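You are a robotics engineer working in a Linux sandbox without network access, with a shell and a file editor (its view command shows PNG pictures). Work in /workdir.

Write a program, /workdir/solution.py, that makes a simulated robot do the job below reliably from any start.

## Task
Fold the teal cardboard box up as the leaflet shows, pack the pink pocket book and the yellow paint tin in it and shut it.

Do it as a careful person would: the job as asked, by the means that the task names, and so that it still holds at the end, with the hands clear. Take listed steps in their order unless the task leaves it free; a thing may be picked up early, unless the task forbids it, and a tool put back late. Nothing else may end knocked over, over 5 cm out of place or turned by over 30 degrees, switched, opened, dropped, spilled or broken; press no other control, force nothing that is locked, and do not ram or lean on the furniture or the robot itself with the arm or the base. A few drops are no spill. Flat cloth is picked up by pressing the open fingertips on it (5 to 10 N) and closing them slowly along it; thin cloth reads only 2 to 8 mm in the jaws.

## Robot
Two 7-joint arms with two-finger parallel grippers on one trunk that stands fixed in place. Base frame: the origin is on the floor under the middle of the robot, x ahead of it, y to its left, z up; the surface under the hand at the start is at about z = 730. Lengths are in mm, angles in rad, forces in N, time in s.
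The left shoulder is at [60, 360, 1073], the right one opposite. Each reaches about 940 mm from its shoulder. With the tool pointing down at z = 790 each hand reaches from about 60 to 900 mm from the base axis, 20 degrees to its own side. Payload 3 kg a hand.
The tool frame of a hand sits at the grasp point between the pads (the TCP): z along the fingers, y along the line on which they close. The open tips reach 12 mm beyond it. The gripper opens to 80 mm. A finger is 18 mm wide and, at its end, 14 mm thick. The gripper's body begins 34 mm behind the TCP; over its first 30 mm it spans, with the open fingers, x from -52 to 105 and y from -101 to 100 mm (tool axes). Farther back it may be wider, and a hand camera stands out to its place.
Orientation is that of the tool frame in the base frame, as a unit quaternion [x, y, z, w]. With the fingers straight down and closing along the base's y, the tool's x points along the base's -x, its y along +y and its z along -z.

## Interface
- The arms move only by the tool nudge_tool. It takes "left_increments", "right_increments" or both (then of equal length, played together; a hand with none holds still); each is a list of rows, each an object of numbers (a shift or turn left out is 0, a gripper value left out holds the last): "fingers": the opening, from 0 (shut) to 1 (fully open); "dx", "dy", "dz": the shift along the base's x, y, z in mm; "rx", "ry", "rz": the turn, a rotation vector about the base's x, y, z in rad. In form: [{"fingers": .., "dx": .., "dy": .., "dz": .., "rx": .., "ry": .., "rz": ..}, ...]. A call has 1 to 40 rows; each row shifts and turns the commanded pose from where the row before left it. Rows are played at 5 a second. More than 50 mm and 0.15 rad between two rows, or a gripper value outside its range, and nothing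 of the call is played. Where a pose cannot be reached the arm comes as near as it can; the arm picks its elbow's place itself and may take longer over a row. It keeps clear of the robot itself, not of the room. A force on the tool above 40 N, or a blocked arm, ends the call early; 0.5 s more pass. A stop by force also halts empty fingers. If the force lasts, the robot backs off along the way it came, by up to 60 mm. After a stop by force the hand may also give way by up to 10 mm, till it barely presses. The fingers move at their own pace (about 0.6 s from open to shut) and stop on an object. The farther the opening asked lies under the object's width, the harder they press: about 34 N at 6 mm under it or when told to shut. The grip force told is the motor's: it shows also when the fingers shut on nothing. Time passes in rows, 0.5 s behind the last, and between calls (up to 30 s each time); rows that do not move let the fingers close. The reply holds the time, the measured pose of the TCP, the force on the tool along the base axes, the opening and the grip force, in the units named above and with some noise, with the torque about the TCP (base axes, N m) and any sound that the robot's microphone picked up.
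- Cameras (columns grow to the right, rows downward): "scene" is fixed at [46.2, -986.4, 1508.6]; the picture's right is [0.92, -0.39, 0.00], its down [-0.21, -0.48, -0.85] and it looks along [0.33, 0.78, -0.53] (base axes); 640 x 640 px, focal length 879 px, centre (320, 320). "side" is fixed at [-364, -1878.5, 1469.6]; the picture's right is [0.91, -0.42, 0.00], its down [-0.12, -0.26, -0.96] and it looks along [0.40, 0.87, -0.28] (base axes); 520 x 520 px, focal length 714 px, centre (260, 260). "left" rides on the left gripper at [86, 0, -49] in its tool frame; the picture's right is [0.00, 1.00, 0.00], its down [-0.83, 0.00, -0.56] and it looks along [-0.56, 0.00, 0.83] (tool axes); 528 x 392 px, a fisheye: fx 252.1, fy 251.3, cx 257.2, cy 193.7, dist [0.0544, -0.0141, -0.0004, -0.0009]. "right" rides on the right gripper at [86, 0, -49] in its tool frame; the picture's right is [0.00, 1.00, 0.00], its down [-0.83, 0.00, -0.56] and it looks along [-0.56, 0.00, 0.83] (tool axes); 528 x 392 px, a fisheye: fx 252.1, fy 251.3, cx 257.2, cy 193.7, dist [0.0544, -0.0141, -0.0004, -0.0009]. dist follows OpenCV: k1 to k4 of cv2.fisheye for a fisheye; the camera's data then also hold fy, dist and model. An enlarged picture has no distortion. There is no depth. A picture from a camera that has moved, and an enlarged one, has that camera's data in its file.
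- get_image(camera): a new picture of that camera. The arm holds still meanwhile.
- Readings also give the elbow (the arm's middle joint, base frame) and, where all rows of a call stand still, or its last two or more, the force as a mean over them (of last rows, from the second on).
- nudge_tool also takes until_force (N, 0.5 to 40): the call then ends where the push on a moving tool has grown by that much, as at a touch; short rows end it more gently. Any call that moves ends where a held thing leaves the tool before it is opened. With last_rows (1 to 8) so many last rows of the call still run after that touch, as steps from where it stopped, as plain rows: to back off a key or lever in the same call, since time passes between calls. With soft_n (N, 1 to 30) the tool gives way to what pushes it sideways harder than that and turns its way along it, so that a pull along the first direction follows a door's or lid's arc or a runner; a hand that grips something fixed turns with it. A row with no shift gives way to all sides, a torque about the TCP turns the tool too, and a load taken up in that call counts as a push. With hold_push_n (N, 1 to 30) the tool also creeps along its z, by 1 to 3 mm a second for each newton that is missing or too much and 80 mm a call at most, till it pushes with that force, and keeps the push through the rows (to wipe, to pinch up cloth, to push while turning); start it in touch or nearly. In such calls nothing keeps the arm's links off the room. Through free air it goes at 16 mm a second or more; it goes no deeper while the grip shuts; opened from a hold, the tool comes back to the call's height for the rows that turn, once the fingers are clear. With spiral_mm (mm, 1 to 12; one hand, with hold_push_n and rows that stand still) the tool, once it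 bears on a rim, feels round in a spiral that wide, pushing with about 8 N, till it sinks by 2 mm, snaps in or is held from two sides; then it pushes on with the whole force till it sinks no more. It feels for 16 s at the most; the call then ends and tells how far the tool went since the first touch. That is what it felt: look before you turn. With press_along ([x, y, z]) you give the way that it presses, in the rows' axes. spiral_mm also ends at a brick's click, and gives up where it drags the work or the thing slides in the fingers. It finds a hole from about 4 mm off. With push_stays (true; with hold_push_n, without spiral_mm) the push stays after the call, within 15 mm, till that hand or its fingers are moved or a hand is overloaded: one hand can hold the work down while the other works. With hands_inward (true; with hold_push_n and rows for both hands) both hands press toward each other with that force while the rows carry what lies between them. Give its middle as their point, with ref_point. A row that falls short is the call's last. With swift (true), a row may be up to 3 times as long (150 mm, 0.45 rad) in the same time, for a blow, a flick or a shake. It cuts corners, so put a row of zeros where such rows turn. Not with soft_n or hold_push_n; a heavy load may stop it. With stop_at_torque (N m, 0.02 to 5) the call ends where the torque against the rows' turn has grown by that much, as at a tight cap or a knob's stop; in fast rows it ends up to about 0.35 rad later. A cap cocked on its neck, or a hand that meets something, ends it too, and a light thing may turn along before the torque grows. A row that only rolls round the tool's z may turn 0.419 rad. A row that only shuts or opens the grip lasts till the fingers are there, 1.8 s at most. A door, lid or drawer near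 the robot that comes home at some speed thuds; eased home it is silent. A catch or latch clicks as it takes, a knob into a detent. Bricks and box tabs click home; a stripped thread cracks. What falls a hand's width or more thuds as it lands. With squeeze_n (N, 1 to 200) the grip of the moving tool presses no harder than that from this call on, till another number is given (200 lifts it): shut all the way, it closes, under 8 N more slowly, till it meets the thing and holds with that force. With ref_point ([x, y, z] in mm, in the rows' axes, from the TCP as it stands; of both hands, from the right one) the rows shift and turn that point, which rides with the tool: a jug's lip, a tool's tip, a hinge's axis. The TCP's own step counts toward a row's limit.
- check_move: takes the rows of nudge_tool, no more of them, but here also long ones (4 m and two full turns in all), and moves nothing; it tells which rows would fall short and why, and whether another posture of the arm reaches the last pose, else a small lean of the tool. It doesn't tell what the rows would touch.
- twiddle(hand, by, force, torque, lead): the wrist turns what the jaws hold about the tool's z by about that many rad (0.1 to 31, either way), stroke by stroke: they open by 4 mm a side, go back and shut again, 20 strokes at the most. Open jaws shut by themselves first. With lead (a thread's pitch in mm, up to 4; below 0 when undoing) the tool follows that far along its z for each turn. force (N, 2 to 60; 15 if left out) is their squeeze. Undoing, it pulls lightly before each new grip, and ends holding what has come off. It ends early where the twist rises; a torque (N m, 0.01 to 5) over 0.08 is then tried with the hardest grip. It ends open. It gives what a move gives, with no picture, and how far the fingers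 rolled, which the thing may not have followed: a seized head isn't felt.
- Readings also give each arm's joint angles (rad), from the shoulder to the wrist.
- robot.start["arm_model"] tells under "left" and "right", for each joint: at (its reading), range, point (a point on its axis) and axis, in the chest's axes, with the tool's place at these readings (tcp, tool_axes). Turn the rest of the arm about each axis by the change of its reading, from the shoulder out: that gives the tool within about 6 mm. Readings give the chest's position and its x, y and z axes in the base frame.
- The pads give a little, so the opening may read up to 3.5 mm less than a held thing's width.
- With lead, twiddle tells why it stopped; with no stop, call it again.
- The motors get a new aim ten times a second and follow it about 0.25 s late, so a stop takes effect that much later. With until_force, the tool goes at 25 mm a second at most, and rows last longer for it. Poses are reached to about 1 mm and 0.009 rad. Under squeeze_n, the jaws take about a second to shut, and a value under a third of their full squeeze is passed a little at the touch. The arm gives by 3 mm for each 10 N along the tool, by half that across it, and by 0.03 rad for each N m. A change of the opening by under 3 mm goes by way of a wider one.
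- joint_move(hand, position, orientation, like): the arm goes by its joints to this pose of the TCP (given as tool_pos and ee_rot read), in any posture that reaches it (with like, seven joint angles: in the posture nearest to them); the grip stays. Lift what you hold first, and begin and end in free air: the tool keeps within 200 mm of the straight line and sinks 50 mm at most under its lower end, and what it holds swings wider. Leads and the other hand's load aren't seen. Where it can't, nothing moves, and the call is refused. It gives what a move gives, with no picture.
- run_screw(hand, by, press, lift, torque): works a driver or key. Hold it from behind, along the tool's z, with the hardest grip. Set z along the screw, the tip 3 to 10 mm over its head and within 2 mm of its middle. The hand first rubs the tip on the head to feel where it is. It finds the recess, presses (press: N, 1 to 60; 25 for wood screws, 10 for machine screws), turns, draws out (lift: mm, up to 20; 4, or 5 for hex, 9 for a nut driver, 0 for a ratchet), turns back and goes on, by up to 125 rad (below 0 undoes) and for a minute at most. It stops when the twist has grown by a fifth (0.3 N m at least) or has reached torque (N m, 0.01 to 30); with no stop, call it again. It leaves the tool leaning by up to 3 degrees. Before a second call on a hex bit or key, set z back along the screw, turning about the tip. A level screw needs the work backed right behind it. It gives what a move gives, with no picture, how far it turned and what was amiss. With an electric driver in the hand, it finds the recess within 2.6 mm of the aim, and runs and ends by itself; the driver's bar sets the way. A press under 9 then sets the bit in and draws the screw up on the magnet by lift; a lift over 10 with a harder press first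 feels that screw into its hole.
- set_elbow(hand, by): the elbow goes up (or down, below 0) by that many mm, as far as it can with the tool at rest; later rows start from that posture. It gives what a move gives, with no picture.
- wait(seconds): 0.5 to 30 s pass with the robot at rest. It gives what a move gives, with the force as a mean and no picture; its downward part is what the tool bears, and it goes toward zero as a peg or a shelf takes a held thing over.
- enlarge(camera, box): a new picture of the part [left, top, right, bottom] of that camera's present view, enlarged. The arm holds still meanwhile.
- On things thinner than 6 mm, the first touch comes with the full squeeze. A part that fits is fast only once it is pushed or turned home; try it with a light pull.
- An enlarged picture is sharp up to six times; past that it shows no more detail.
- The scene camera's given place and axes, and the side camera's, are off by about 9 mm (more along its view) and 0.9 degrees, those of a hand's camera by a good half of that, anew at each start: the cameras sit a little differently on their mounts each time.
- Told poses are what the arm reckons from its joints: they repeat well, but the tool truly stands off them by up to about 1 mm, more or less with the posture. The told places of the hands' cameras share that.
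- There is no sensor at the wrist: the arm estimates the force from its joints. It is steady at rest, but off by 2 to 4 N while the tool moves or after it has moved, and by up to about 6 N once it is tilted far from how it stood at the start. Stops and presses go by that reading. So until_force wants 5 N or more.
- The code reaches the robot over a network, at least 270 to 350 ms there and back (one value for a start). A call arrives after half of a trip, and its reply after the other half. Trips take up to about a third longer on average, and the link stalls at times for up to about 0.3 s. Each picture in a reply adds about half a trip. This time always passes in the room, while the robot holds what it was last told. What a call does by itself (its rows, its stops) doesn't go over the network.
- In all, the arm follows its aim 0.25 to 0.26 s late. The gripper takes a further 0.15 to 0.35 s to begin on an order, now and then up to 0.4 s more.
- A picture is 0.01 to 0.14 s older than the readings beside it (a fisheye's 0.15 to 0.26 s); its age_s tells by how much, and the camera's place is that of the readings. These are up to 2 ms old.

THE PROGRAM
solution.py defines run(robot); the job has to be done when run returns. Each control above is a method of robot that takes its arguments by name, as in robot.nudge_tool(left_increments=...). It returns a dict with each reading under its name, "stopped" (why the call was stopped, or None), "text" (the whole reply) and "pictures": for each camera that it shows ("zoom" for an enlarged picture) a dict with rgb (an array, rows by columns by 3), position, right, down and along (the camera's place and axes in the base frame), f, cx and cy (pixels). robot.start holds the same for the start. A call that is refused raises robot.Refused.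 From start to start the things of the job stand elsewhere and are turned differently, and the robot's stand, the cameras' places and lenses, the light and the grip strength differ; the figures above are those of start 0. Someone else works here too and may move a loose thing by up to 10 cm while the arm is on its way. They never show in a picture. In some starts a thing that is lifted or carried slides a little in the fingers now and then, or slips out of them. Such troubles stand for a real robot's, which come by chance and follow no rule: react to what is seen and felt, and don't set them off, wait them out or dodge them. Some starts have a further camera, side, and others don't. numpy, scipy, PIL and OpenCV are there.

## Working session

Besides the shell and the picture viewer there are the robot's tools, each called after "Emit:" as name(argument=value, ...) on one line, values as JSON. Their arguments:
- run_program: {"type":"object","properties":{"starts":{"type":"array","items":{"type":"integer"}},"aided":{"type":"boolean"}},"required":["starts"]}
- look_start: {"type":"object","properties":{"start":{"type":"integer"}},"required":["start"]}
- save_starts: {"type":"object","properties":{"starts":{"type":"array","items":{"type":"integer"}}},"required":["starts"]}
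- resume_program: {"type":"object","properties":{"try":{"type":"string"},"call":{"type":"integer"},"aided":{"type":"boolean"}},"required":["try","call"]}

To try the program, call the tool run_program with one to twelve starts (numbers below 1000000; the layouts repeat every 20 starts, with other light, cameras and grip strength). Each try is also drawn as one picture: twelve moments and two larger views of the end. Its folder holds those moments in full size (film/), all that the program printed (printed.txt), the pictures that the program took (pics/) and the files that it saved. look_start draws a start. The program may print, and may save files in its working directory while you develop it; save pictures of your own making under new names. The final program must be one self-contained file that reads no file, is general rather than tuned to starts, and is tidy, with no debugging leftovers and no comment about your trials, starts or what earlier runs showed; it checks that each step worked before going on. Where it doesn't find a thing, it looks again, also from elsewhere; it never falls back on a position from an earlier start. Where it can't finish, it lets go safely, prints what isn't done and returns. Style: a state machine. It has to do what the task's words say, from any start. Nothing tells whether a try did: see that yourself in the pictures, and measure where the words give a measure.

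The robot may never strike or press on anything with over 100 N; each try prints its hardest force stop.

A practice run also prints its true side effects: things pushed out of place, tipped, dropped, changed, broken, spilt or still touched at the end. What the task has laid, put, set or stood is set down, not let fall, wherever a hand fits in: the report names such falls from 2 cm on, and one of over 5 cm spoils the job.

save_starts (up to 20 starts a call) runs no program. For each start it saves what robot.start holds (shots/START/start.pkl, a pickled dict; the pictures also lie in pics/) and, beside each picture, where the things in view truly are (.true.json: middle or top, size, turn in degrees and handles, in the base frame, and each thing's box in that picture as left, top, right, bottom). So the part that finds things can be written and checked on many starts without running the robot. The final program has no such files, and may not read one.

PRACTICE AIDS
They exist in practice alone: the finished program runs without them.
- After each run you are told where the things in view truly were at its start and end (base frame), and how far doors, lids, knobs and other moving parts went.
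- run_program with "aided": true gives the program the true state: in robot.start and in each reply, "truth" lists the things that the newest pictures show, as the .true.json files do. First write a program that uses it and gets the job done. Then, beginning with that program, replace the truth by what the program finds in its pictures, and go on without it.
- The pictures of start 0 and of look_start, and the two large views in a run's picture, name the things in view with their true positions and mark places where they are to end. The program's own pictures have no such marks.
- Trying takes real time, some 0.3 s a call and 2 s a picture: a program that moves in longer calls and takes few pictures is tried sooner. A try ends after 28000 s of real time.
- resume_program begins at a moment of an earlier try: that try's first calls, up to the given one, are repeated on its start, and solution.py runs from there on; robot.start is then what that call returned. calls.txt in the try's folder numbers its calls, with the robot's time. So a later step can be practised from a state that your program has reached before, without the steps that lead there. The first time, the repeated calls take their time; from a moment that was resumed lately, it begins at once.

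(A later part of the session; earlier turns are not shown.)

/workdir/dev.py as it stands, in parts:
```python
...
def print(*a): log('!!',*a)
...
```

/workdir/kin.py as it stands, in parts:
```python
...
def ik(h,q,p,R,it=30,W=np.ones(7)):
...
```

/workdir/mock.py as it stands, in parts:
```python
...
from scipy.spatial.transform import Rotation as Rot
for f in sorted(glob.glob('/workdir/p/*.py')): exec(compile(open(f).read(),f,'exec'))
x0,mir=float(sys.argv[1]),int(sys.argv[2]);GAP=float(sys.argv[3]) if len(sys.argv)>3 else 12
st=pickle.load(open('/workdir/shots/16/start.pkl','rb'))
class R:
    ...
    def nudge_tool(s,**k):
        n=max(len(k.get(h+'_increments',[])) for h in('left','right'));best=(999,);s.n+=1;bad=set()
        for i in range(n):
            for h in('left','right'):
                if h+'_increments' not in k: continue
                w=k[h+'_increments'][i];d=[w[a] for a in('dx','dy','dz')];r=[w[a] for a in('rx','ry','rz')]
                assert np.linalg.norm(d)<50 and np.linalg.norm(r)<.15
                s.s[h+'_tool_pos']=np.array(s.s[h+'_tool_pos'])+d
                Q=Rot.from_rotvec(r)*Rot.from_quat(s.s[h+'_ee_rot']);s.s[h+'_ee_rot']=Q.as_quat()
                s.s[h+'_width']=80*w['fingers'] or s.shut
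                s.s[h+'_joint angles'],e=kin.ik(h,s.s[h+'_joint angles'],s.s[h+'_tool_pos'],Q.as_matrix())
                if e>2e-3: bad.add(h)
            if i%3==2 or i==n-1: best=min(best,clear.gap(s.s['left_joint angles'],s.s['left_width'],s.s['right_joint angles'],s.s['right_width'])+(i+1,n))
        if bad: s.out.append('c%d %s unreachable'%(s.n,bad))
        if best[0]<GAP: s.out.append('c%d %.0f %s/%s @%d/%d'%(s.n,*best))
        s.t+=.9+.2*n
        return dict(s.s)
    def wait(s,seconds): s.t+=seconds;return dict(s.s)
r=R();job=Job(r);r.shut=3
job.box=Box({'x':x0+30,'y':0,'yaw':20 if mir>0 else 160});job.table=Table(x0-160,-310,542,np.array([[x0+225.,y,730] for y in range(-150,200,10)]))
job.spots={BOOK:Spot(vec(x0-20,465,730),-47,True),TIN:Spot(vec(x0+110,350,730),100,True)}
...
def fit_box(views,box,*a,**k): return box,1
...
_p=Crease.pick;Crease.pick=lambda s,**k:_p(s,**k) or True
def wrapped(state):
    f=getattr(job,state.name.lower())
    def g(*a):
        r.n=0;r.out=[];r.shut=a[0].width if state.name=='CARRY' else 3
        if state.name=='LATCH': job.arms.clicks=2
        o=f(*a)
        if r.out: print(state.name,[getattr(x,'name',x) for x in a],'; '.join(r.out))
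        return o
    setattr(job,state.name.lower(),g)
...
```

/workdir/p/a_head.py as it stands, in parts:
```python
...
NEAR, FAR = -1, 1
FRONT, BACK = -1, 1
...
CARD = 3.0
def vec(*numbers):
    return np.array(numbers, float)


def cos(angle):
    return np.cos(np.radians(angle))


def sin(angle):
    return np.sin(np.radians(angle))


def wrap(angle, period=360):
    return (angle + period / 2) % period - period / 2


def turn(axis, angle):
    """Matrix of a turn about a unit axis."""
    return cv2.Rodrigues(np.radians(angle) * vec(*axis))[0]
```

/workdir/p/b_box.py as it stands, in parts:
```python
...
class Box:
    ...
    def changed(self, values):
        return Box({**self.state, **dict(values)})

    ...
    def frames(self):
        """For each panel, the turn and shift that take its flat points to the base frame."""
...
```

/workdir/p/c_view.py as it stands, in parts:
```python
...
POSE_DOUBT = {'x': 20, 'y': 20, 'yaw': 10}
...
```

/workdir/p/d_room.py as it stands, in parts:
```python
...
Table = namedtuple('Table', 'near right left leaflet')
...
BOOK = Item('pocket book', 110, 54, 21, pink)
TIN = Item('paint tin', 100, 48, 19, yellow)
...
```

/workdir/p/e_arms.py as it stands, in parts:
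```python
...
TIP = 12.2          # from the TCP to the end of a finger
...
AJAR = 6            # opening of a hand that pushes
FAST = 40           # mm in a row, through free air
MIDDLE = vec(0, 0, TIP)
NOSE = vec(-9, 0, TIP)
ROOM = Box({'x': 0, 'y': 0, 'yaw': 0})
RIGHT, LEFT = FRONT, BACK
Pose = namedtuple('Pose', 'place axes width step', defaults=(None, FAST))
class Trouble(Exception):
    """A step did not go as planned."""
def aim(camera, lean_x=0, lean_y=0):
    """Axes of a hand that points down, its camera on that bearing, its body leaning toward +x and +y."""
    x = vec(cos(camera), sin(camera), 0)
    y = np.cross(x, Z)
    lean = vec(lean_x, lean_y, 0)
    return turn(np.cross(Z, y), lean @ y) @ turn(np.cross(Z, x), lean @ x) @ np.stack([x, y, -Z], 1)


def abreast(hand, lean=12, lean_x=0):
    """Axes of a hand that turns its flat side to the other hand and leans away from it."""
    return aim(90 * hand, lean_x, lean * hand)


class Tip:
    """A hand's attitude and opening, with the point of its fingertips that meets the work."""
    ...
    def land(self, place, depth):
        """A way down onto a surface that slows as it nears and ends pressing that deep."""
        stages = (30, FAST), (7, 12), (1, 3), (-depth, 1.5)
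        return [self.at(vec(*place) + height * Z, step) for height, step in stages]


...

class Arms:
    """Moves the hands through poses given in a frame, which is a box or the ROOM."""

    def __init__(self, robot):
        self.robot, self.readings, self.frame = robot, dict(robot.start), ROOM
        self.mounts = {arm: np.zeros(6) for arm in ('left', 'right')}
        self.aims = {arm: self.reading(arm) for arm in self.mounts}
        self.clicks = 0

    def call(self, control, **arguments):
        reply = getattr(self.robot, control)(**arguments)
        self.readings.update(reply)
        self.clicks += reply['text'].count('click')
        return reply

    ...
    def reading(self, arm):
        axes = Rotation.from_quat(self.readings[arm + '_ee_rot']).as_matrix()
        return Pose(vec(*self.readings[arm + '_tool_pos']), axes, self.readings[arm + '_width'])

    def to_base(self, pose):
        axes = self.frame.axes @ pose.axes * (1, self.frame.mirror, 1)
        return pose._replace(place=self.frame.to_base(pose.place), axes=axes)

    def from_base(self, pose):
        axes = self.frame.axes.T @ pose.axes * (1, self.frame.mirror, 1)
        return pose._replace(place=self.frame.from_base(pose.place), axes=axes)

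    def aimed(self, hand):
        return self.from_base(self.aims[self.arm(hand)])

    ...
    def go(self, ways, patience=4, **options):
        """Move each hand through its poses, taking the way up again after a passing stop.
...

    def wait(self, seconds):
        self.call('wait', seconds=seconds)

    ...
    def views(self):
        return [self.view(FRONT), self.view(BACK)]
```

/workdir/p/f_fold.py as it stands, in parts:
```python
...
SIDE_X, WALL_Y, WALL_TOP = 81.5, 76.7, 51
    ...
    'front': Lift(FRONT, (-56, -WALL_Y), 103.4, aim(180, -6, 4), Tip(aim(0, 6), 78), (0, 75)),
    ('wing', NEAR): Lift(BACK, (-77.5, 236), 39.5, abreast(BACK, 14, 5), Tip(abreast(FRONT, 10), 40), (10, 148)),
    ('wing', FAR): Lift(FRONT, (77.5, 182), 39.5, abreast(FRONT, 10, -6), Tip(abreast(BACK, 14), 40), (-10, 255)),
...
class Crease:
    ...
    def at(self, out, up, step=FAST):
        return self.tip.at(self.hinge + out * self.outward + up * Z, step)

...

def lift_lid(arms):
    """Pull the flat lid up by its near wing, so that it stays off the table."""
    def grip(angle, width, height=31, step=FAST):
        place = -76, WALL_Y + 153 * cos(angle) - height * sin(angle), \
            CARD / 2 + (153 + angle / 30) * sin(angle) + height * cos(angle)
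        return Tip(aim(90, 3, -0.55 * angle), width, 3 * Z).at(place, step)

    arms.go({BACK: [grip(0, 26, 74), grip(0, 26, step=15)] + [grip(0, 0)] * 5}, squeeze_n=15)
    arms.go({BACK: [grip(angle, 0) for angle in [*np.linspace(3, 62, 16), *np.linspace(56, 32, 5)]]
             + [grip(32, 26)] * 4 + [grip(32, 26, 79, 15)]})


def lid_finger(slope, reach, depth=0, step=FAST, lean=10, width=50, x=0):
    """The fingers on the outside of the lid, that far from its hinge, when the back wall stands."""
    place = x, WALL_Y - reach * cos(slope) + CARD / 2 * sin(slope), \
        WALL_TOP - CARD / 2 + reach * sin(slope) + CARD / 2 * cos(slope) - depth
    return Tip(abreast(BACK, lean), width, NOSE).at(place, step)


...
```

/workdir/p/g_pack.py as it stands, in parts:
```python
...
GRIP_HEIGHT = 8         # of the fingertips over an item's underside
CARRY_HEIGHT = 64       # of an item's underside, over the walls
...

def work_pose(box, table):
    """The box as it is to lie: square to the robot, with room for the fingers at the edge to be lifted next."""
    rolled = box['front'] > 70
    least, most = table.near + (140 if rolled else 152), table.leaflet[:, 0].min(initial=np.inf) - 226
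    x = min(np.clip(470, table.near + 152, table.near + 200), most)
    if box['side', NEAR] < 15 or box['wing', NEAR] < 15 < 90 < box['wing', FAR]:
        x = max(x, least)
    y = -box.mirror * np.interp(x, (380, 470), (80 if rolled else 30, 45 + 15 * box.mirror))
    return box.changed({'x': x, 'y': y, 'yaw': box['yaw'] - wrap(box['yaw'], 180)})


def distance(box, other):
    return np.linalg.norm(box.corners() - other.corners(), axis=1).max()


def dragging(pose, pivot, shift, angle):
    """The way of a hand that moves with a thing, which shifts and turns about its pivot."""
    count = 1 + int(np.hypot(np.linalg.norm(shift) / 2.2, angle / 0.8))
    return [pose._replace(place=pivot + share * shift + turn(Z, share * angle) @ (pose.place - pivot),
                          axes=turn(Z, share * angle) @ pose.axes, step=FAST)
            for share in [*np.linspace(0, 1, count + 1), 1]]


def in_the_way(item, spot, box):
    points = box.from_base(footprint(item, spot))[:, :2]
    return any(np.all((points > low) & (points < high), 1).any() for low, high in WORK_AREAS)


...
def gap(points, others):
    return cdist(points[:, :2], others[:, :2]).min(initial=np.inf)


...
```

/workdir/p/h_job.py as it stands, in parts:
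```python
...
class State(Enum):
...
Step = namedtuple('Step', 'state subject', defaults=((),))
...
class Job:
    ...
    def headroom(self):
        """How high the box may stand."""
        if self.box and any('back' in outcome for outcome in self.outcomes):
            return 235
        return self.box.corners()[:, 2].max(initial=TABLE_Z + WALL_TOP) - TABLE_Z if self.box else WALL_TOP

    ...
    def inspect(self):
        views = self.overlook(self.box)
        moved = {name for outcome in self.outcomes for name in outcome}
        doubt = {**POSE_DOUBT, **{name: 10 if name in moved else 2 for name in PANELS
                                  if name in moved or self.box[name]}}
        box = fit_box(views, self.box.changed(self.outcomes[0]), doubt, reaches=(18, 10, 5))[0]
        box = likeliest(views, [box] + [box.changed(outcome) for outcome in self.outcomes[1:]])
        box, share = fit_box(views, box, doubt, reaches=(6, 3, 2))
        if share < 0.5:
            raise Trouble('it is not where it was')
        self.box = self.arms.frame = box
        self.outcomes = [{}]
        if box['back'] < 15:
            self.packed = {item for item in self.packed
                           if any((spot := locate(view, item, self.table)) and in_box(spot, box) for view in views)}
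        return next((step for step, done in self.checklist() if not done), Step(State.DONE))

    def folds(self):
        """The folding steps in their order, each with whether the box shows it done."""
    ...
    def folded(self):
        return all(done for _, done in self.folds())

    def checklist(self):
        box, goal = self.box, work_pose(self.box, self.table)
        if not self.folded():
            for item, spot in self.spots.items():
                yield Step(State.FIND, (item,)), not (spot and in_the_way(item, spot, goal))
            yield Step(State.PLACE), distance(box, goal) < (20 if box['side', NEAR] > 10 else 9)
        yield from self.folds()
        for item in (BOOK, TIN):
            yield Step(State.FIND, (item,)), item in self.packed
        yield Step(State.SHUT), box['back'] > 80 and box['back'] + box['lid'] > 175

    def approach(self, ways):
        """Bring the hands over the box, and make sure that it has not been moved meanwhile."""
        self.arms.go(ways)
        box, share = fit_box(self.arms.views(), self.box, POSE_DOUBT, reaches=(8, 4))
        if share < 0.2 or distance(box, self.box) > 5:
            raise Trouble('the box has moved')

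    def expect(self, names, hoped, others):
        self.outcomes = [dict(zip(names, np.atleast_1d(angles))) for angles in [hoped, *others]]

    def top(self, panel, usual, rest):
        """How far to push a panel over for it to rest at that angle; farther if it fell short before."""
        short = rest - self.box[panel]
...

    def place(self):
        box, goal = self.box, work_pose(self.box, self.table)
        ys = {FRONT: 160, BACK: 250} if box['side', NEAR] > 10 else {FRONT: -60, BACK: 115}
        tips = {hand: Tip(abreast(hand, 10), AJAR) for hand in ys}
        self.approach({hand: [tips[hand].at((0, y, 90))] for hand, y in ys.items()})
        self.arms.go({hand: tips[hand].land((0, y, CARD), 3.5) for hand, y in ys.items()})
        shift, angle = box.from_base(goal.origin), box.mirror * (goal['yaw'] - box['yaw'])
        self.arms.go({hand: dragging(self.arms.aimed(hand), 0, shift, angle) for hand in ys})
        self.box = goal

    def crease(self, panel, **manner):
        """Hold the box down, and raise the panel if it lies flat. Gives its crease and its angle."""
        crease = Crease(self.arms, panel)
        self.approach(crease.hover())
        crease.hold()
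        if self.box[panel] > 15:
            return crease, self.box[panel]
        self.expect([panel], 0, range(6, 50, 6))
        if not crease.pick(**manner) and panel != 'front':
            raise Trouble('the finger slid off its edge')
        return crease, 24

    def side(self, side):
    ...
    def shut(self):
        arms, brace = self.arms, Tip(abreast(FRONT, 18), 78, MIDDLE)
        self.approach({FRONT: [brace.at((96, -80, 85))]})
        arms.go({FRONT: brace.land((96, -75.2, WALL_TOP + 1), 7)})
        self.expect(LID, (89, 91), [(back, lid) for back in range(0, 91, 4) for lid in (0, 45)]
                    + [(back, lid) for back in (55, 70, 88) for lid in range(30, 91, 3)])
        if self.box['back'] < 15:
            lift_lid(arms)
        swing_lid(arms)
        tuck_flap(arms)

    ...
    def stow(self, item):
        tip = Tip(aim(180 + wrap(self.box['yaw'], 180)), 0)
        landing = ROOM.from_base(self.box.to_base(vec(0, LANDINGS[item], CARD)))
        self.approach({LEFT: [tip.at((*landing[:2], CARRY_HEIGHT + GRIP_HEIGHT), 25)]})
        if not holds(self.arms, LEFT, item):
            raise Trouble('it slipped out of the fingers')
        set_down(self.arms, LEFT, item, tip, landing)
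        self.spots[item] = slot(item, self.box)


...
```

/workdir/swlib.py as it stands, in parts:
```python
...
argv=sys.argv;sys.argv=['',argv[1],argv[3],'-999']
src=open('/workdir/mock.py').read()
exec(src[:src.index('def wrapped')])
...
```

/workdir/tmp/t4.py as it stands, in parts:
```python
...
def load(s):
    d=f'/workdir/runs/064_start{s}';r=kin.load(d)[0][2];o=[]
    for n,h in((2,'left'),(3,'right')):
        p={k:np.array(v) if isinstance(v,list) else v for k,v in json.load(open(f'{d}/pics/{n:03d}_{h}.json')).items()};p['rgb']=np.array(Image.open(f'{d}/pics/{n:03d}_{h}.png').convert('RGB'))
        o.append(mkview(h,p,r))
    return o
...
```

```bash
cd /workdir && Q="-0.45,-0.45;-0.3,-0.3;-0.15,-0.15;0,-0.3"
for v in "55,140,10,14" "55,140,14,14" "60,140,16,8"; do IFS=, read hx hy hl wl <<< "$v"; export X="LIFTS['wing',NEAR]=Lift(BACK,(-77.5,236),39.5,abreast(BACK,$wl,5),Tip(abreast(FRONT,$hl),20),($hx,$hy))"; echo "## $v"; (python3 swivel.py 375 -80 1 "$Q" WING > tmp/m1.txt & python3 swivel.py 375 -120 1 "$Q" WING > tmp/m2.txt; wait); paste tmp/m1.txt tmp/m2.txt; done; unset X
for a in "370 -30 1;370 0 1" "350 -30 1;420 -43 1"; do (python3 swivel.py ${a%;*} "$Q" > tmp/m1.txt & python3 swivel.py ${a#*;} "$Q" > tmp/m2.txt; wait); cat tmp/m1.txt tmp/m2.txt; done
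```

```text
## 55,140,10,14
x0 375.0 y0 -80.0 m 1 WING-      WING+     	x0 375.0 y0 -120.0 m 1 WING-      WING+     
-0.45,-0.45 elb 350      -26bubu7   -35bubu7  	-0.45,-0.45 elb 347      3buwr7     11bobl7   
-0.3,-0.3  elb 351      18bubu7    11bobl7   	-0.3,-0.3  elb 338      23bubu7    11bobl7   
-0.15,-0.15 elb 351      17bubu7    -9bul67   	-0.15,-0.15 elb 324      11bubu4    11bobl7   
0,-0.3     elb 364      15bubu7    -43buwr7  	0,-0.3     elb 321      22bubu4    11bobl7   
## 55,140,14,14
x0 375.0 y0 -80.0 m 1 WING-      WING+     	x0 375.0 y0 -120.0 m 1 WING-      WING+     
-0.45,-0.45 elb 350      30bubu7    -35bubu7  	-0.45,-0.45 elb 347      19buwr7    11bobl7   
-0.3,-0.3  elb 351      25bubu7    11bobl7   	-0.3,-0.3  elb 338      25bubu7    11bobl7   
-0.15,-0.15 elb 351      20bubu7    -9bul67   	-0.15,-0.15 elb 324      7bubu4     11bobl7   
0,-0.3     elb 364      22bubu7    -43buwr7  	0,-0.3     elb 321      24bubu4    11bobl7   
## 60,140,16,8
x0 375.0 y0 -80.0 m 1 WING-      WING+     	x0 375.0 y0 -120.0 m 1 WING-      WING+     
-0.45,-0.45 elb 350      30bubu7    -35bubu7  	-0.45,-0.45 elb 347      37blbo7    11bobl7   
-0.3,-0.3  elb 352      -11buwr7   11bobl7   	-0.3,-0.3  elb 338      37blbo7    11bobl7   
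-0.15,-0.15 elb 351      30bubu7    -9bul67   	-0.15,-0.15 elb 324      37blbo7    11bobl7   
0,-0.3     elb 364      -3bubu4    -43buwr7  	0,-0.3     elb 314      37blbo7    11bobl7   
x0 370.0 y0 -30.0 m 1 SIDE-      SIDE+      SIDE-      EAR+-      EAR++      EAR-+      EAR--      ROLL       LATC       WING-      WING+      FLAP       SHUT      
-0.45,-0.45 elb 403      14buwr7    -6bobl7!r5 25buwr4    12blbl3    12blbl3    12blbl3    12blbl3    2bobo9!r3  -          -47bubu1!l4 -16bubu7   -46bubu1   7wrbu5!l4 
-0.3,-0.3  elb 410      19bobo4    -6bobl7    29bobo4    12blbl3    12blbl3    12blbl3    -8wrbu3    2bobo9!r3  -          -27buwr7!l4 -48buwr7   2bobl7!l1  14wrbu5!l4
-0.15,-0.15 elb 356      19bobo4    -6bobl7    29bobo4    12blbl3    12blbl3    12blbl3    -24wrbu3   2bobo9!r3  -          10bubu1!l1 -51buwr8   2bobl7!l1  13wrbu5!l4
0,-0.3     elb 376      19bobo4    -6bobl7    29bobo4    12blbl3    12blbl3    12blbl3    -8wrbu3    2bobo9!r3  -          -30buwr7!l4 -55buwr7   2bobl7!l1  14wrbu5!l4
x0 370.0 y0 0.0 m 1 SIDE-      SIDE+      SIDE-      EAR+-      EAR++      EAR-+      EAR--      ROLL       LATC       WING-      WING+      FLAP       SHUT      
-0.45,-0.45 elb 504      19bobo4    -11bubu7   19buwr4    -7bubu3    12blbl3    12blbl3!l4 12blbl3    2bobo9!r3  -          -22buwr7!l1 48bufo3!r1 3bobl7!l1  57blbo13!l1
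-0.3,-0.3  elb 511      19bobo4    -6bobl7    29bobo4    12blbl3    12blbl3    12blbl3    12blbl3    2bobo9!r3  -          -3l6wr7!l1 -42buwr7   3bobl7!l1  -8bubu13!l4
-0.15,-0.15 elb 379      19bobo4    -6bobl7    29bobo4    12blbl3    12blbl3    12blbl3    12blbl3    2bobo9!r3  -          25blbo7!l4 -52buwr8   3bobl7!l1  -12bubu13!l1
0,-0.3     elb 424      19bobo4    -6bobl7    26buwr4    12blbl3    12blbl3    6buwr3     12blbl3    2bobo9!r3  -          -15buwr8!l1 -54buwr7   3bobl7!l1  -9bubu13!l1
x0 350.0 y0 -30.0 m 1 SIDE-      SIDE+      SIDE-      EAR+-      EAR++      EAR-+      EAR--      ROLL       LATC       WING-      WING+      FLAP       SHUT      
-0.45,-0.45 elb 415      -35buwr7!l3 -71l6bu7!l3 23l6bu4!l3 115l6bu3!l3 12blbl3    -29buwr3   -92bubu3!r4 -46bubu5!r3 -          -43l6bu1!l1 -92bubu8   -78bubu1   -41wrbu5!l3
-0.3,-0.3  elb 524      19bobo4    -6bobl7    29bobo4    12blbl3    12blbl3    12blbl3    -26wrbu3   2bobo9!r3  -          -37bufo1!l1 -57buwr7!l6 -16buwr5!l3 -25bubu13!l4
-0.15,-0.15 elb 524      19bobo4    -6bobl7    29bobo4    12blbl3    12blbl3    12blbl3    -22wrbu3   2bobo9!r3  -          25blbo7!l1 -45buwr7   -16buwr5!l3 -22bubu13!l4
0,-0.3     elb 526      19bobo4    -6bobl7    29bobo4    12blbl3    12blbl3    12blbl3    -26wrbu3   2bobo9!r3  -          25blbo7!l4 -53buwr7   -16buwr5!l3 -20bubu13!l4
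x0 420.0 y0 -43.0 m 1 SIDE-      SIDE+      SIDE-      EAR+-      EAR++      EAR-+      EAR--      ROLL       LATC       WING-      WING+      FLAP       SHUT      
-0.45,-0.45 elb 467      19bobo4    -6bobl7    29bobo4    12blbl3    12blbl3    12blbl3    12blbl3    2bobo9!r3  -          -18buwr7   11bobl7    3bobl7     17blbl13  
-0.3,-0.3  elb 425      19bobo4    -6bobl7    29bobo4    12blbl3    12blbl3    12blbl3    12blbl3    2bobo9     -          -6buwr7    11bobl7    3bobl7     17blbl13  
-0.15,-0.15 elb 405      19bobo4    -6bobl7    29bobo4    12blbl3    12blbl3    12blbl3    12blbl3    2bobo9     -          -1buwr4    6bubu7     3bobl7     16wrbu5   
0,-0.3     elb 420      19bobo4    -6bobl7    29bobo4    12blbl3    12blbl3    12blbl3    12blbl3    2bobo9     -          -9buwr7    -5bul67    3bobl7     17blbl13  
```

```bash
cd /workdir && sed -i "s/Tip(abreast(FRONT, 10), 40), (10, 148))/Tip(abreast(FRONT, 12), 20), (55, 140))/" p/f_fold.py; G=15,30,45,60
(python3 sw2.py 375 -30 1 $G SIDE,EAR,WING,FLAP,SHUT,ROLL > tmp/m1.txt & python3 sw2.py 350 -30 1 $G SIDE,WING > tmp/m2.txt; wait); cat tmp/m1.txt tmp/m2.txt;  (python3 sw2.py 470 -60 1 $G > tmp/m1.txt & python3 sw2.py 580 -60 1 $G > tmp/m2.txt; wait); cat tmp/m1.txt tmp/m2.txt
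```

```text
x0 375.0 y0 -30.0 m 1 blocks left / cols right [15.0, 30.0, 45.0, 60.0]
SIDE-  e217: -39 -39 -39 -39 | e248:  -6  -6  -6  -6 | e275:  28  28  28  28 | e304:  28  28  28  28 r 274 292 299 307
SIDE+  e207: -22 -20 -20 -20 | e241: -23  15  15  15 | e273:   4  20  20  20 | e310:  20  20  20  20 r 266 283 297 311
SIDE-  e228:  -9  -9  -9  -9 | e266:  19  19  19  19 | e301:  51  51  51  51 | e342:  52  52  52  52 r 275 290 298 307
EAR+-  e228: -24   9  10  10 | e266:  -6  33  36  36 | e301:  26  36  36  36 | e342:  36  36  36  36 r 297 335 378 438
EAR++  e254: -26  -5  26  36 | e290:   8  33  36  36 | e330:  14  36  36  36 | e381:  14  36  36  36 r 275 311 348 393
EAR-+  e256: -44 -11  16  17 | e268: -29   8  36  36 | e283:   3  36  36  36 | e298:  36  36  36  36 r 264 271 275 277
EAR--  e219: -59   x   x   x | e231:  -4   x   x   x | e240:  35   x   x   x | e246:  36   x   x   x r 303 x x x
ROLL   e213: -38   x   x -38 | e262:  -7   x   x  -7 | e305:   8   x   x   8 | e348:   8   x   x   8 r 307 x x 303
WING-  x | x | x | x r 131 170 201 232
WING+  e406: -34 -19  16  28 | e425: -12  10  28  28 | e449: -12  15  28  28 | e496: -12  15  28  28 r 76 121 156 192
FLAP   x | x | e369: -57 -42  -2  13 | e342:  13  13  13  13 r 134 169 196 221
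SHUT   e538:  16  45  45  45 | e507: -28  -2  16  16 | e410: -28  -2  17  17 | e478: -28  -2  17  17 r 383 411 442 491
x0 350.0 y0 -30.0 m 1 blocks left / cols right [15.0, 30.0, 45.0, 60.0]
SIDE-  e218: -41 -41 -41 -41 | e246:  -7  -7  -7  -7 | e270:  28  28  28  28 | e295:  28  28  28  28 r 273 287 292 296
SIDE+  e207: -22 -21 -21 -21 | e238: -24  14  14  14 | e266:   3  20  20  20 | e299:  20  20  20  20 r 266 281 292 303
SIDE-  e228: -10 -10 -10 -10 | e263:  19  19  19  19 | e295:  51  51  51  51 | e331:  52  52  52  52 r 274 286 293 298
WING-  x | x | x | x r 132 169 197 225
WING+  e406: -32 -17  17  28 | e419: -12  11  28  28 | e438: -12  14  28  28 | e473: -12  14  28  28 r 77 120 153 185
x0 470.0 y0 -60.0 m 1 blocks left / cols right [15.0, 30.0, 45.0, 60.0]
SIDE-  e191: -36 -36 -36 -36 | e234:  -6  -6  -6  -6 | e273:  28  28  28  28 | e318:  28  28  28  28 r 302 327 345 364
SIDE+  e183: -20 -19 -19 -19 | e229: -11  15  15  15 | e273:  16  20  20  20 | e329:  20  20  20  20 r 288 315 342 375
SIDE-  e202:  -8  -8  -8  -8 | e252:  18  18  18  18 | e300:  48  48  48  48 | e356:  52  52  52  52 r 301 322 341 363
EAR+-  e202: -24   9  13  13 | e252:  -7  30  36  36 | e300:  23  36  36  36 | e356:  36  36  36  36 r 325 375 437 554
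EAR++  e231: -26  -7  22  36 | e280:   6  29  36  36 | e332:  16  36  36  36 | e405:  16  36  36  36 r 299 347 400 474
EAR-+  e230: -40  -6  19  19 | e254: -23  14  36  36 | e279:   6  36  36  36 | e306:  35  36  36  36 r 288 302 316 331
EAR--  e196: -46 -25   1  27 | e218:  -4  17  36  36 | e237:  33  36  36  36 | e255:  36  36  36  36 r 322 343 365 391
ROLL   e185: -26 -26 -26 -26 | e246: -26   0   0   0 | e301:  -3   8   8   8 | e362:   8   8   8   8 r 303 310 348 380
LATC   e269:  77 108 138 154 | x | e389: 135 166 167 167 | e466: 135 167 167 167 r 241 288 336 398
WING-  e383:  10  38  65  66 | e400:  10  39  66  66 | e423:  10  39  66  66 | e456:  10  39  66  66 r 152 198 239 283
WING+  e387: -30 -15  22  28 | e419: -11  16  28  28 | e460: -11  16  28  28 | e529: -11  16  28  28 r 99 149 193 241
FLAP   e340: -42 -24  11  13 | e359:   9  13  13  13 | e392:  13  13  13  13 | e420:  13  13  13  13 r 155 197 232 269
SHUT   e310: -31  -2  22  22 | x | e535:  15  45  45  45 | e535:  15  45  45  45 r 404 449 502 588
x0 580.0 y0 -60.0 m 1 blocks left / cols right [15.0, 30.0, 45.0, 60.0]
SIDE-  e190: -32 -32 -32 -32 | e243:  -5  -5  -5  -5 | e296:  26  26  26  26 | e359:  28  28  28  28 r 295 335 370 413
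SIDE+  e183: -22 -22 -22 -22 | e241: -11  15  15  15 | e309:  20  20  20  20 | x r 287 328 373 433
SIDE-  e200:  -6  -6  -6  -6 | e260:  18  18  18  18 | e318:  46  46  46  46 | e388:  52  52  52  52 r 296 334 370 415
EAR+-  e200: -26   7  15   x | e260:  -9  27  36   x | e318:  19  36  36   x | e388:  36  36  36   x r 330 399 491 x
EAR++  e231: -29 -11  17   x | e298:   4  25  36   x | e373:  16  36  36   x | x r 297 358 425 x
EAR-+  e228: -40  -5  23  24 | e264: -23  14  36  36 | e302:   3  36  36  36 | e345:  30  36  36  36 r 288 318 349 390
EAR--  e194: -43 -22   3  29 | e229:  -6  15  36  36 | e260:  27  36  36  36 | e295:  32  36  36  36 r 321 359 399 454
ROLL   e187: -19 -19 -19 -19 | e258:   4   4   4   4 | e326:   8   8   8   8 | e407:   8   8   8   8 r 306 343 393 480
LATC   e266:  80 108 138 154 | x | e407: 138 166 167 167 | e501: 145 167 167 167 r 243 301 364 452
WING-  e385:  14  38  63  66 | e420:  14  41  66  66 | e464:  14  41  66  66 | e537:  14  41  66  66 r 151 206 259 318
WING+  e389: -38 -23  22   x | e437:  -9  10  28   x | e499:  -9  16  28   x | x r 129 162 222 x
FLAP   e337: -28  -9  13  13 | e374:  11  13  13  13 | e425:  13  13  13  13 | e522:  13  13  13  13 r 153 205 253 307
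SHUT   e266: -26   8  41   x | x | e562:  13  45  45   x | e562:  13  45  45   x r 398 456 527 x
```

```bash
cd /workdir && python3 -c "
import pickle;s=pickle.load(open('shots/16/start.pkl','rb'));print([k for k in s]);print(s['arm_model']['left']);print(s['chest position'],s['chest axes'])
for i in (0,3,7,12): s=pickle.load(open('shots/%d/start.pkl'%i,'rb'));print(s['chest position'],s['chest axes'],s['arm_model']['right']['joints'][0])"
```

```text
['stopped', 'text', 'clock', 'left_tool_pos', 'left_ee_rot', 'left_force', 'left_torque', 'left_width', 'left_finger_force', 'left_joint angles', 'left_elbow', 'right_tool_pos', 'right_ee_rot', 'right_force', 'right_torque', 'right_width', 'right_finger_force', 'right_joint angles', 'right_elbow', 'chest position', 'chest axes', 'pictures', 'arm_model']
{'at': [0.08133, -0.38991, 0.1103, 2.52759, 0.04974, 1.00164, 0.15725], 'range': [[-2.86234, 2.86234], [-1.72788, 1.72788], [-2.86234, 2.86234], [0.10472, 3.03687], [-2.86234, 2.86234], [-0.57596, 3.12414], [-3.64774, 2.07694]], 'point': [[60.0, 360.0, 0.0], [60.0, 360.0, 0.0], [-59.7, 369.8, 292.3], [15.1, 354.6, 323.4], [377.9, 293.1, 186.2], [377.9, 293.1, 186.2], [465.0, 279.3, 79.3]], 'axis': [[0.0, 0.0, -1.0], [0.0813, 0.9967, 0.0], [0.3789, -0.0309, -0.9249], [0.1823, 0.9824, 0.0418], [-0.8324, 0.1316, 0.5383], [0.156, 0.9878, -0.0001], [-0.0008, 0.0002, 1.0]], 'slides': [False, False, False, False, False, False, False], 'tcp': [465.0, 279.3, -20.7], 'tool_axes': [[-1.0, -0.0005, -0.0008], [-0.0005, 1.0, -0.0002], [0.0008, -0.0002, -1.0]]}
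[-0.0, -0.1, 1073.0] [[1.0, -0.0002, 0.0], [0.0002, 1.0, 0.0], [0.0, 0.0, 1.0]]Traceback (most recent call last):
  File "<string>", line 3, in <module>
    for i in (0,3,7,12): s=pickle.load(open('shots/%d/start.pkl'%i,'rb'));print(s['chest position'],s['chest axes'],s['arm_model']['right']['joints'][0])
                                                                                                                    ~~~~~~~~~~~~~~~~~~~~~~~^^^^^^^^^^
KeyError: 'joints'
```

```bash
cd /workdir && cat > ed.py <<'EOF'
def sub(f,a,b):
    f='/workdir/'+f;s=open(f).read();assert s.count(a)==1,(f,a,s.count(a));open(f,'w').write(s.replace(a,b))
def between(f,a,b,new):
    f='/workdir/'+f;s=open(f).read();assert s.count(a)==1,(f,a,s.count(a));i=s.index(a);j=s.index(b,i+len(a)) if b else len(s);open(f,'w').write(s[:i]+new+s[j:])
A,B,C,D,E,F,G,H=['p/%s.py'%n for n in 'a_head b_box c_view d_room e_arms f_fold g_pack h_job'.split()]
EOF
python3 - <<'EOF'
from ed import *
sub(E,"class Arms:",'''def skeleton(model, angles):
    """Points on an arm's joints, and the pose of its tool, in the chest's frame."""
    axes, shift, points = np.eye(3), 0, []
    for point, axis, change in zip(model['point'], model['axis'], angles - model['at']):
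        points.append(axes @ point + shift)
        axes = axes @ turn(axis, np.degrees(change))
        shift = points[-1] - axes @ point
    return points, Pose(axes @ model['tcp'] + shift, axes @ np.transpose(model['tool_axes']))


def posture(model, pose, splay):
    """Joint angles for a pose in the chest's frame, with the wrist swung outward by about that angle."""
    outward, (low, high) = np.sign(model['point'][0][1]), np.transpose(model['range'])

    def misfit(angles):
        points, tool = skeleton(model, angles)
        wrist = tool.axes[:, :2] @ ((points[5] - tool.place) @ tool.axes[:, :2])
        return np.r_[tool.place - pose.place, 200 * (tool.axes - pose.axes).ravel(),
                     0.1 * (wrist[:2] - np.linalg.norm(wrist) * vec(-cos(splay), outward * sin(splay))),
                     0.3 * max(0, outward * points[3][1] - ELBOW_ROOM), 0.7 * (angles - USUAL_POSTURE),
                     100 * np.maximum(0, 0.12 - np.minimum(angles - low, high - angles))]

    return least_squares(misfit, USUAL_POSTURE).x


class Arms:''')
sub(E,"MIDDLE = vec(0, 0, TIP)\n","ELBOW_ROOM = 420    # to either side of the robot's middle\nUSUAL_POSTURE = vec(0.3, 0.3, 0.3, 2.2, 0, 0.7, -0.8)\nMIDDLE = vec(0, 0, TIP)\n")
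sub(E,"    def wait(self, seconds):",'''    def swing(self, hand, pose, splay):
        """Go to the pose by the joints, through free air, and end in a chosen posture."""
        arm, pose = self.arm(hand), self.to_base(pose)
        like = posture(self.models[arm], pose._replace(place=pose.place - self.readings['chest position']), splay)
        reply = self.call('joint_move', hand=arm, position=pose.place.tolist(), like=like.tolist(),
                          orientation=Rotation.from_matrix(pose.axes).as_quat().tolist())
        if reply['stopped']:
            self.aims = {arm: self.reading(arm)._replace(width=old.width) for arm, old in self.aims.items()}
            raise Trouble(reply['stopped'])
        self.aims[arm] = pose._replace(width=self.aims[arm].width)

    def wait(self, seconds):''')
sub(E,"        self.mounts = {arm: np.zeros(6)","        self.models = robot.start['arm_model']\n        self.mounts = {arm: np.zeros(6)")
between(G,"def work_pose","def distance",'''def leeway(table, side):
    """The range of x in which the box leaves room for a finger at its edge on that side."""
    return (table.near + 146 if side == NEAR else -np.inf,
            table.leaflet[:, 0].min(initial=np.inf) - 215 if side == FAR else np.inf)


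def work_pose(box, table, panel=('floor', 0)):
    """The box as it is to lie for that panel to be lifted: square to the robot, and between its arms."""
    x = min(np.clip(470, table.near + 152, table.near + 200), leeway(table, FAR)[1] - 8)
    x = max(x, min(table.near + 152, x + 25))
    x = np.clip(x, *(vec(*leeway(table, panel[1])) + (6, -6)))
    y = -box.mirror * np.interp(x, (380, 470), (90 if panel == ('wing', NEAR) else 30, 42 + 12 * box.mirror))
    return box.changed({'x': x, 'y': y, 'yaw': box['yaw'] - wrap(box['yaw'], 180)})


''')
between(H,"    def approach(self, ways):","    def expect",'''    def approach(self, ways, splays=(42, 42)):
        """Bring the hands over the box, and make sure that it has not been moved meanwhile."""
        for (hand, way), splay in zip(ways.items(), splays):
            x, y, z = way[0].place
            self.arms.swing(hand, way[0]._replace(place=vec(x, y + 10 * hand, max(z, self.headroom() + 70))), splay)
        self.arms.go(ways)
        self.confirm()

    def confirm(self):
        box, share = fit_box(self.arms.views(), self.box, POSE_DOUBT, reaches=(8, 4))
        if share < 0.2 or distance(box, self.box) > 5:
            raise Trouble('the box has moved')

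''')
between(H,"    def place(self):","    def crease",'''    def place(self, *panel):
        arms, box, goal = self.arms, self.box, work_pose(self.box, self.table, panel)
        tips = {FRONT: (Tip(aim(180), AJAR), 45), BACK: (Tip(abreast(BACK, 5), AJAR), 220)}
        self.approach({hand: [tips[hand][0].at((0, tips[hand][1], 80))] for hand in (BACK, FRONT)}, (30, 30))
        arms.go({hand: tip.land((0, y, CARD), 4) for hand, (tip, y) in tips.items()})
        shift, angle = box.from_base(goal.origin), box.mirror * (goal['yaw'] - box['yaw'])
        arms.go({hand: dragging(arms.aimed(hand), 0, shift / CLING, angle / CLING) for hand in tips})
        self.box = goal

''')
sub(G,"SLOTS =","CLING = 0.94            # share of the fingertips' way that the card follows\nSLOTS =")
between(H,"    def checklist(self):","    def approach",'''    def checklist(self):
        box = self.box
        if not self.folded():
            for item, spot in self.spots.items():
                yield Step(State.FIND, (item,)), not (spot and in_the_way(item, spot, work_pose(box, self.table)))
        yield from self.folds()
        for item in (BOOK, TIN):
            yield Step(State.FIND, (item,)), item in self.packed
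        yield Step(State.SHUT), box['back'] > 80 and box['back'] + box['lid'] > 175

    def next_step(self):
        """The first step that is not done, or the laying of the box for it."""
        box, step = self.box, next((step for step, done in self.checklist() if not done), Step(State.DONE))
        if step.state is State.FIND or box['back'] > 15:
            return step
        panel = step.state.name.lower(), *step.subject
        if step.state not in (State.SIDE, State.WING) or box[panel] > 15 and step.state is State.SIDE:
            panel = 'floor', 0
        least, most = leeway(self.table, panel[1])
        handy = least < box['x'] < most and distance(box, work_pose(box, self.table, panel)) < 22
        return step if handy else Step(State.PLACE, panel)

''')
sub(H,"        return next((step for step, done in self.checklist() if not done), Step(State.DONE))\n\n    def folds","        return self.next_step()\n\n    def folds")
sub(H,"self.approach({FRONT: [brace.at((96, -80, 85))]})","self.approach({FRONT: [brace.at((96, -80, 85))], BACK: [wing_grip(0, 26, 74)]}, (42, 15))")
sub(H,"        self.approach({LEFT: [tip.at((*landing[:2], CARRY_HEIGHT + GRIP_HEIGHT), 25)]})\n","        self.arms.go({LEFT: [tip.at((*landing[:2], CARRY_HEIGHT + GRIP_HEIGHT), 25)]})\n        self.confirm()\n")
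between(F,"def lift_lid(arms):","def lid_finger",'''def wing_grip(angle, width, height=31, step=FAST):
    """The hand at the near wing, when the lid and the back wall have risen by that angle."""
    place = -76, WALL_Y + 153 * cos(angle) - height * sin(angle), \\
        CARD / 2 + (153 + angle / 30) * sin(angle) + height * cos(angle)
    return Tip(aim(90, 3, -0.55 * angle), width, 3 * Z).at(place, step)


def lift_lid(arms):
    """Pull the flat lid up by its near wing, so that it stays off the table."""
    arms.go({BACK: [wing_grip(0, 26, step=15)] + [wing_grip(0, 0)] * 5}, squeeze_n=15)
    arms.go({BACK: [wing_grip(angle, 0) for angle in [*np.linspace(3, 62, 16), *np.linspace(56, 32, 5)]]
             + [wing_grip(32, 26)] * 4 + [wing_grip(32, 26, 79, 15)]})


''')
# mock: joint_move, table by arguments
sub('mock.py',"    def wait(s,seconds)",'''    def joint_move(s,hand,position,orientation,like):
        h=hand;s.s[h+'_tool_pos']=np.array(position);s.s[h+'_ee_rot']=orientation;s.t+=2
        s.s[h+'_joint angles'],e=kin.ik(h,like,position,Rot.from_quat(orientation).as_matrix())
        if e>2e-3 or np.abs(s.s[h+'_joint angles']-like).max()>.2: s.out.append('JM %s bad'%h)
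        g=clear.gap(s.s['left_joint angles'],s.s['left_width'],s.s['right_joint angles'],s.s['right_width'])
        if g[0]<max(GAP,12) and GAP>-99: s.out.append('JM %s %.0f %s/%s'%(h,*g))
        if os.environ.get('V'): s.out.append('%s%s'%(h[0],np.round(like,1)))
        return dict(s.s)
    def wait(s,seconds)''')
sub('mock.py',"                if e>2e-3: bad.add(h)\n","""                if e>1e-3:
                    q=s.s[h+'_joint angles'];s.s[h+'_joint angles'],e=kin.ik(h,q,s.s[h+'_tool_pos'],Q.as_matrix(),W=1.*(np.minimum(q-kin.LO,kin.HI-q)>1e-3))
                if e>2e-3: bad.add(h)
                if h=='left' and kin.frames(h,s.s[h+'_joint angles'])[3][1,3]>460: bad.add('elbow')
""")
sub('mock.py',"x0,mir=float(sys.argv[1]),int(sys.argv[2])","near,foot=map(float,sys.argv[1].split('/'));x0=near+160;mir=int(sys.argv[2])")
sub('mock.py',"Table(x0-160,-310,542,np.array([[x0+225.,y,730]","Table(near,-310,542,np.array([[foot,y,730]")
sub('mock.py',"        if r.out: print(","        if state.name=='PLACE': r.out.append(str(job.box.origin[:2]))\n        if r.out: print(")
EOF
for a in "240/572 1;234/600 -1" "333/687 1;426/801 1"; do (python3 mock.py ${a%;*} 5 > tmp/m1.txt 2>&1 & python3 mock.py ${a#*;} 5 > tmp/m2.txt 2>&1; wait); echo "## $a"; cat tmp/m1.txt tmp/m2.txt | cut -c1-200; done
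```

```text
## 240/572 1;234/600 -1
PLACE ['side', -1] [392.  -33.2]
SIDE [-1] c4 -0 bulge/bulge @8/8; c5 2 bulge/bulge @3/13; c7 -10 fore/bulge @17/17; c8 2 fore/bulge @3/10
PLACE ['side', 1] [351. -30.]
SIDE [1] c7 -6 body/block @25/25
PLACE ['floor', 0] [374. -30.]
SIDE [-1] c4 -1 bulge/bulge @21/21
EAR [-1, -1] c3 -43 wrist/bulge @21/40
INSPECT [] c2 3 wrist/bulge @5/5
ROLL [] c9 4 body/body @3/9
PLACE ['wing', -1] c1 -25 bulge/bulge @1/1; c2 -29 bulge/l6 @10/10; c3 -50 bulge/bulge @30/31; [392.  -85.2]
INSPECT [] c1 -51 bulge/bulge @3/6
WING [-1] JM left bad
INSPECT [] c2 {'elbow'} unreachable
PLACE ['wing', 1] [351. -30.]
WING [1] JM right -30 wrist/bulge; JM left bad; c4 5 bulge/bulge @8/8; c5 -9 bulge/bulge @13/13; c6 -2 bulge/bulge @3/5; c7 -27 bulge/bulge @24/26; c8 -26 bulge/bulge @3/9
INSPECT [] c1 -1 bulge/bulge @3/6
PLACE ['floor', 0] [374. -30.]
FLAP [] c7 3 body/block @23/23
INSPECT [] c2 {'left'} unreachable
SHUT [] c13 3 bulge/l6 @3/9
The box is folded, packed and shut.
675 s 49 steps
PLACE ['side', -1] [386.  30.]
INSPECT [] c2 {'elbow'} unreachable
SIDE [-1] c4 -0 bulge/bulge @8/8; c5 2 bulge/bulge @3/13; c7 -8 bulge/fore @17/17; c8 4 bulge/fore @3/10
PLACE ['side', 1] c1 -10 bulge/bulge @1/1; c2 -39 bulge/bulge @10/10; c3 -39 bulge/bulge @3/6; [379.  30.]
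INSPECT [] c1 -35 bulge/bulge @3/6; c2 {'elbow'} unreachable
SIDE [1] c7 -6 block/body @25/25
SIDE [-1] c4 -5 bulge/bulge @21/21
EAR [-1, -1] c3 -43 bulge/wrist @21/40
INSPECT [] c2 3 bulge/wrist @5/5
ROLL [] c9 4 body/body @3/9
PLACE ['wing', -1] c1 -22 bulge/bulge @1/1; c2 -26 bulge/bulge @3/10; c3 -54 bulge/bulge @30/30; [386.  86.]
INSPECT [] c1 -56 bulge/bulge @3/6; c2 {'elbow'} unreachable
WING [-1] JM right bad
INSPECT [] c2 {'right'} unreachable; c2 -46 bulge/finger @3/9
PLACE ['wing', 1] [379.  30.]
WING [1] JM left -30 bulge/wrist; c5 0 bulge/bulge @13/13; c7 -18 bulge/bulge @24/26; c8 -17 bulge/bulge @3/9
FLAP [] c7 3 block/body @23/23
SHUT [] c13 5 l6/bulge @3/9
INSPECT [] c1 {'elbow'} unreachable; c2 {'elbow'} unreachable
The box is folded, packed and shut.
632 s 45 steps
## 333/687 1;426/801 1
PLACE ['side', -1] [485. -54.]
SIDE [-1] c3 3 bulge/bulge @7/7; c4 -5 bulge/bulge @8/8; c5 -4 fore/bulge @3/13; c6 -0 fore/bulge @3/5; c7 -19 fore/bulge @17/17; c8 -8 fore/bulge @3/10
PLACE ['side', 1] [466.   -52.93]
SIDE [1] c7 -6 body/block @25/25
ROLL [] c9 4 body/body @3/9
PLACE ['wing', -1] [485. -54.]
PLACE ['wing', 1] [466.   -52.93]
WING [1] JM right -31 wrist/bulge
FLAP [] c7 3 body/block @23/23
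INSPECT [] c2 {'elbow'} unreachable
FIND ['pocket book'] c2 {'elbow'} unreachable
SLIDE ['pocket book'] c1 {'elbow'} unreachable
FIND ['pocket book'] c2 {'elbow'} unreachable
CARRY ['pocket book'] c1 {'elbow'} unreachable; c2 {'elbow'} unreachable; c3 {'elbow'} unreachable; c4 {'elbow'} unreachable
FIND ['paint tin'] c2 {'elbow'} unreachable
CARRY ['paint tin'] c1 {'elbow'} unreachable; c2 {'elbow'} unreachable; c3 {'elbow'} unreachable; c4 {'elbow'} unreachable
INSPECT [] c1 {'elbow'} unreachable
The box is folded, packed and shut.
630 s 45 steps
PLACE ['side', -1] [578. -54.]
SIDE [1] c7 -6 body/block @25/25
ROLL [] c9 4 body/body @3/9
WING [1] JM right -33 wrist/bulge
FLAP [] c7 3 body/block @23/23
INSPECT [] c2 {'elbow'} unreachable
FIND ['pocket book'] c2 {'elbow'} unreachable
SLIDE ['pocket book'] c1 {'elbow'} unreachable; c2 {'elbow'} unreachable; c3 {'elbow'} unreachable; c4 {'elbow'} unreachable; c5 {'elbow'} unreachable
FIND ['pocket book'] c2 {'elbow'} unreachable
CARRY ['pocket book'] c1 {'elbow'} unreachable; c2 {'elbow'} unreachable; c3 {'elbow'} unreachable; c4 {'elbow'} unreachable
FIND ['paint tin'] c2 {'elbow'} unreachable
CARRY ['paint tin'] c1 {'elbow'} unreachable; c2 {'elbow'} unreachable; c3 {'elbow'} unreachable; c4 {'elbow'} unreachable
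INSPECT [] c1 {'elbow'} unreachable
The box is folded, packed and shut.
576 s 39 steps
```

```bash
cd /workdir && cat > tmp/p1.py <<'EOF'
import sys;sys.argv=['','333/687','1']
src=open('/workdir/mock.py').read();exec(src[:src.index('def wrapped')])
import time
m=st['arm_model']['left']
for p,ax,sp in (((520,0,130),abreast(BACK),42),((392,200,130),abreast(BACK,5),30),((255,160,130),abreast(BACK,14,5),42),((341,235,130),abreast(BACK,14),42),((254,153,130),abreast(BACK,8),42),((374,180,170),abreast(BACK,0),0),((374,180,270),abreast(BACK,0),0),((283,337,130),aim(180),0),((283,337,20),aim(180),0),((328,425,20),aim(180),0),((328,425,200),aim(180),0)):
    t=time.time();q=posture(m,Pose(vec(*p)+(730-1073)*Z,ax),sp);P,T=skeleton(m,q);w=T.axes[:,:2]@((P[5]-T.place)@T.axes[:,:2])
    print(p,q,'splay %.0f'%np.degrees(np.arctan2(w[1],-w[0])),P[3],'err %.2f'%np.linalg.norm(T.place+343*Z-p),'%.2fs'%(time.time()-t))
EOF
python3 tmp/p1.py
```

```text
(520, 0, 130) [ 0.01  0.48  0.62  2.18 -0.21  0.45 -0.83] splay 42 [265.13 311.11 249.32] err 0.00 0.01s
(392, 200, 130) [ 1.47 -0.14 -1.11  2.85 -0.14  0.33 -1.07] splay 28 [132.59 374.84 318.03] err 0.03 0.03s
(255, 160, 130) [-2.    0.3   2.76  3.11  0.55  0.25 -1.32] splay 14 [ 79.35 392.15 324.36] err 7.07 0.03s
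(341, 235, 130) [-2.08  0.29  2.34  3.05  0.1   0.25 -1.39] splay 10 [ 94.06 420.84 318.99] err 3.97 0.02s
(254, 153, 130) [ 1.49 -0.36 -1.02  3.08 -0.78  0.27 -0.33] splay 71 [124.15 437.38 310.7 ] err 6.94 0.01s
(374, 180, 170) [-0.5  -0.44  1.15  2.8   0.7   0.66 -1.54] splay 2 [  3.25 243.44 299.69] err 0.01 0.02s
(374, 180, 270) [-0.35 -0.72  0.88  2.71  0.63  1.04 -1.54] splay 2 [-77.05 241.67 271.74] err 0.00 0.01s
(283, 337, 130) [-0.75 -1.52  1.58  3.12  1.57  1.53 -0.73] splay -42 [-114.11   84.27   16.68] err 6.69 0.02s
(283, 337, 20) [-0.59  0.55  0.9   2.99  1.15 -0.46 -0.88] splay -50 [268.77 423.2  243.  ] err 2.96 0.02s
(328, 425, 20) [-0.43  0.34  0.38  2.95  0.79 -0.18 -0.85] splay -48 [235.03 405.85 271.83] err 1.01 0.01s
(328, 425, 200) [-1.31 -1.57  1.3   2.95  1.3   1.63 -1.13] splay -65 [56.04 34.22 21.76] err 1.00 0.02s
```

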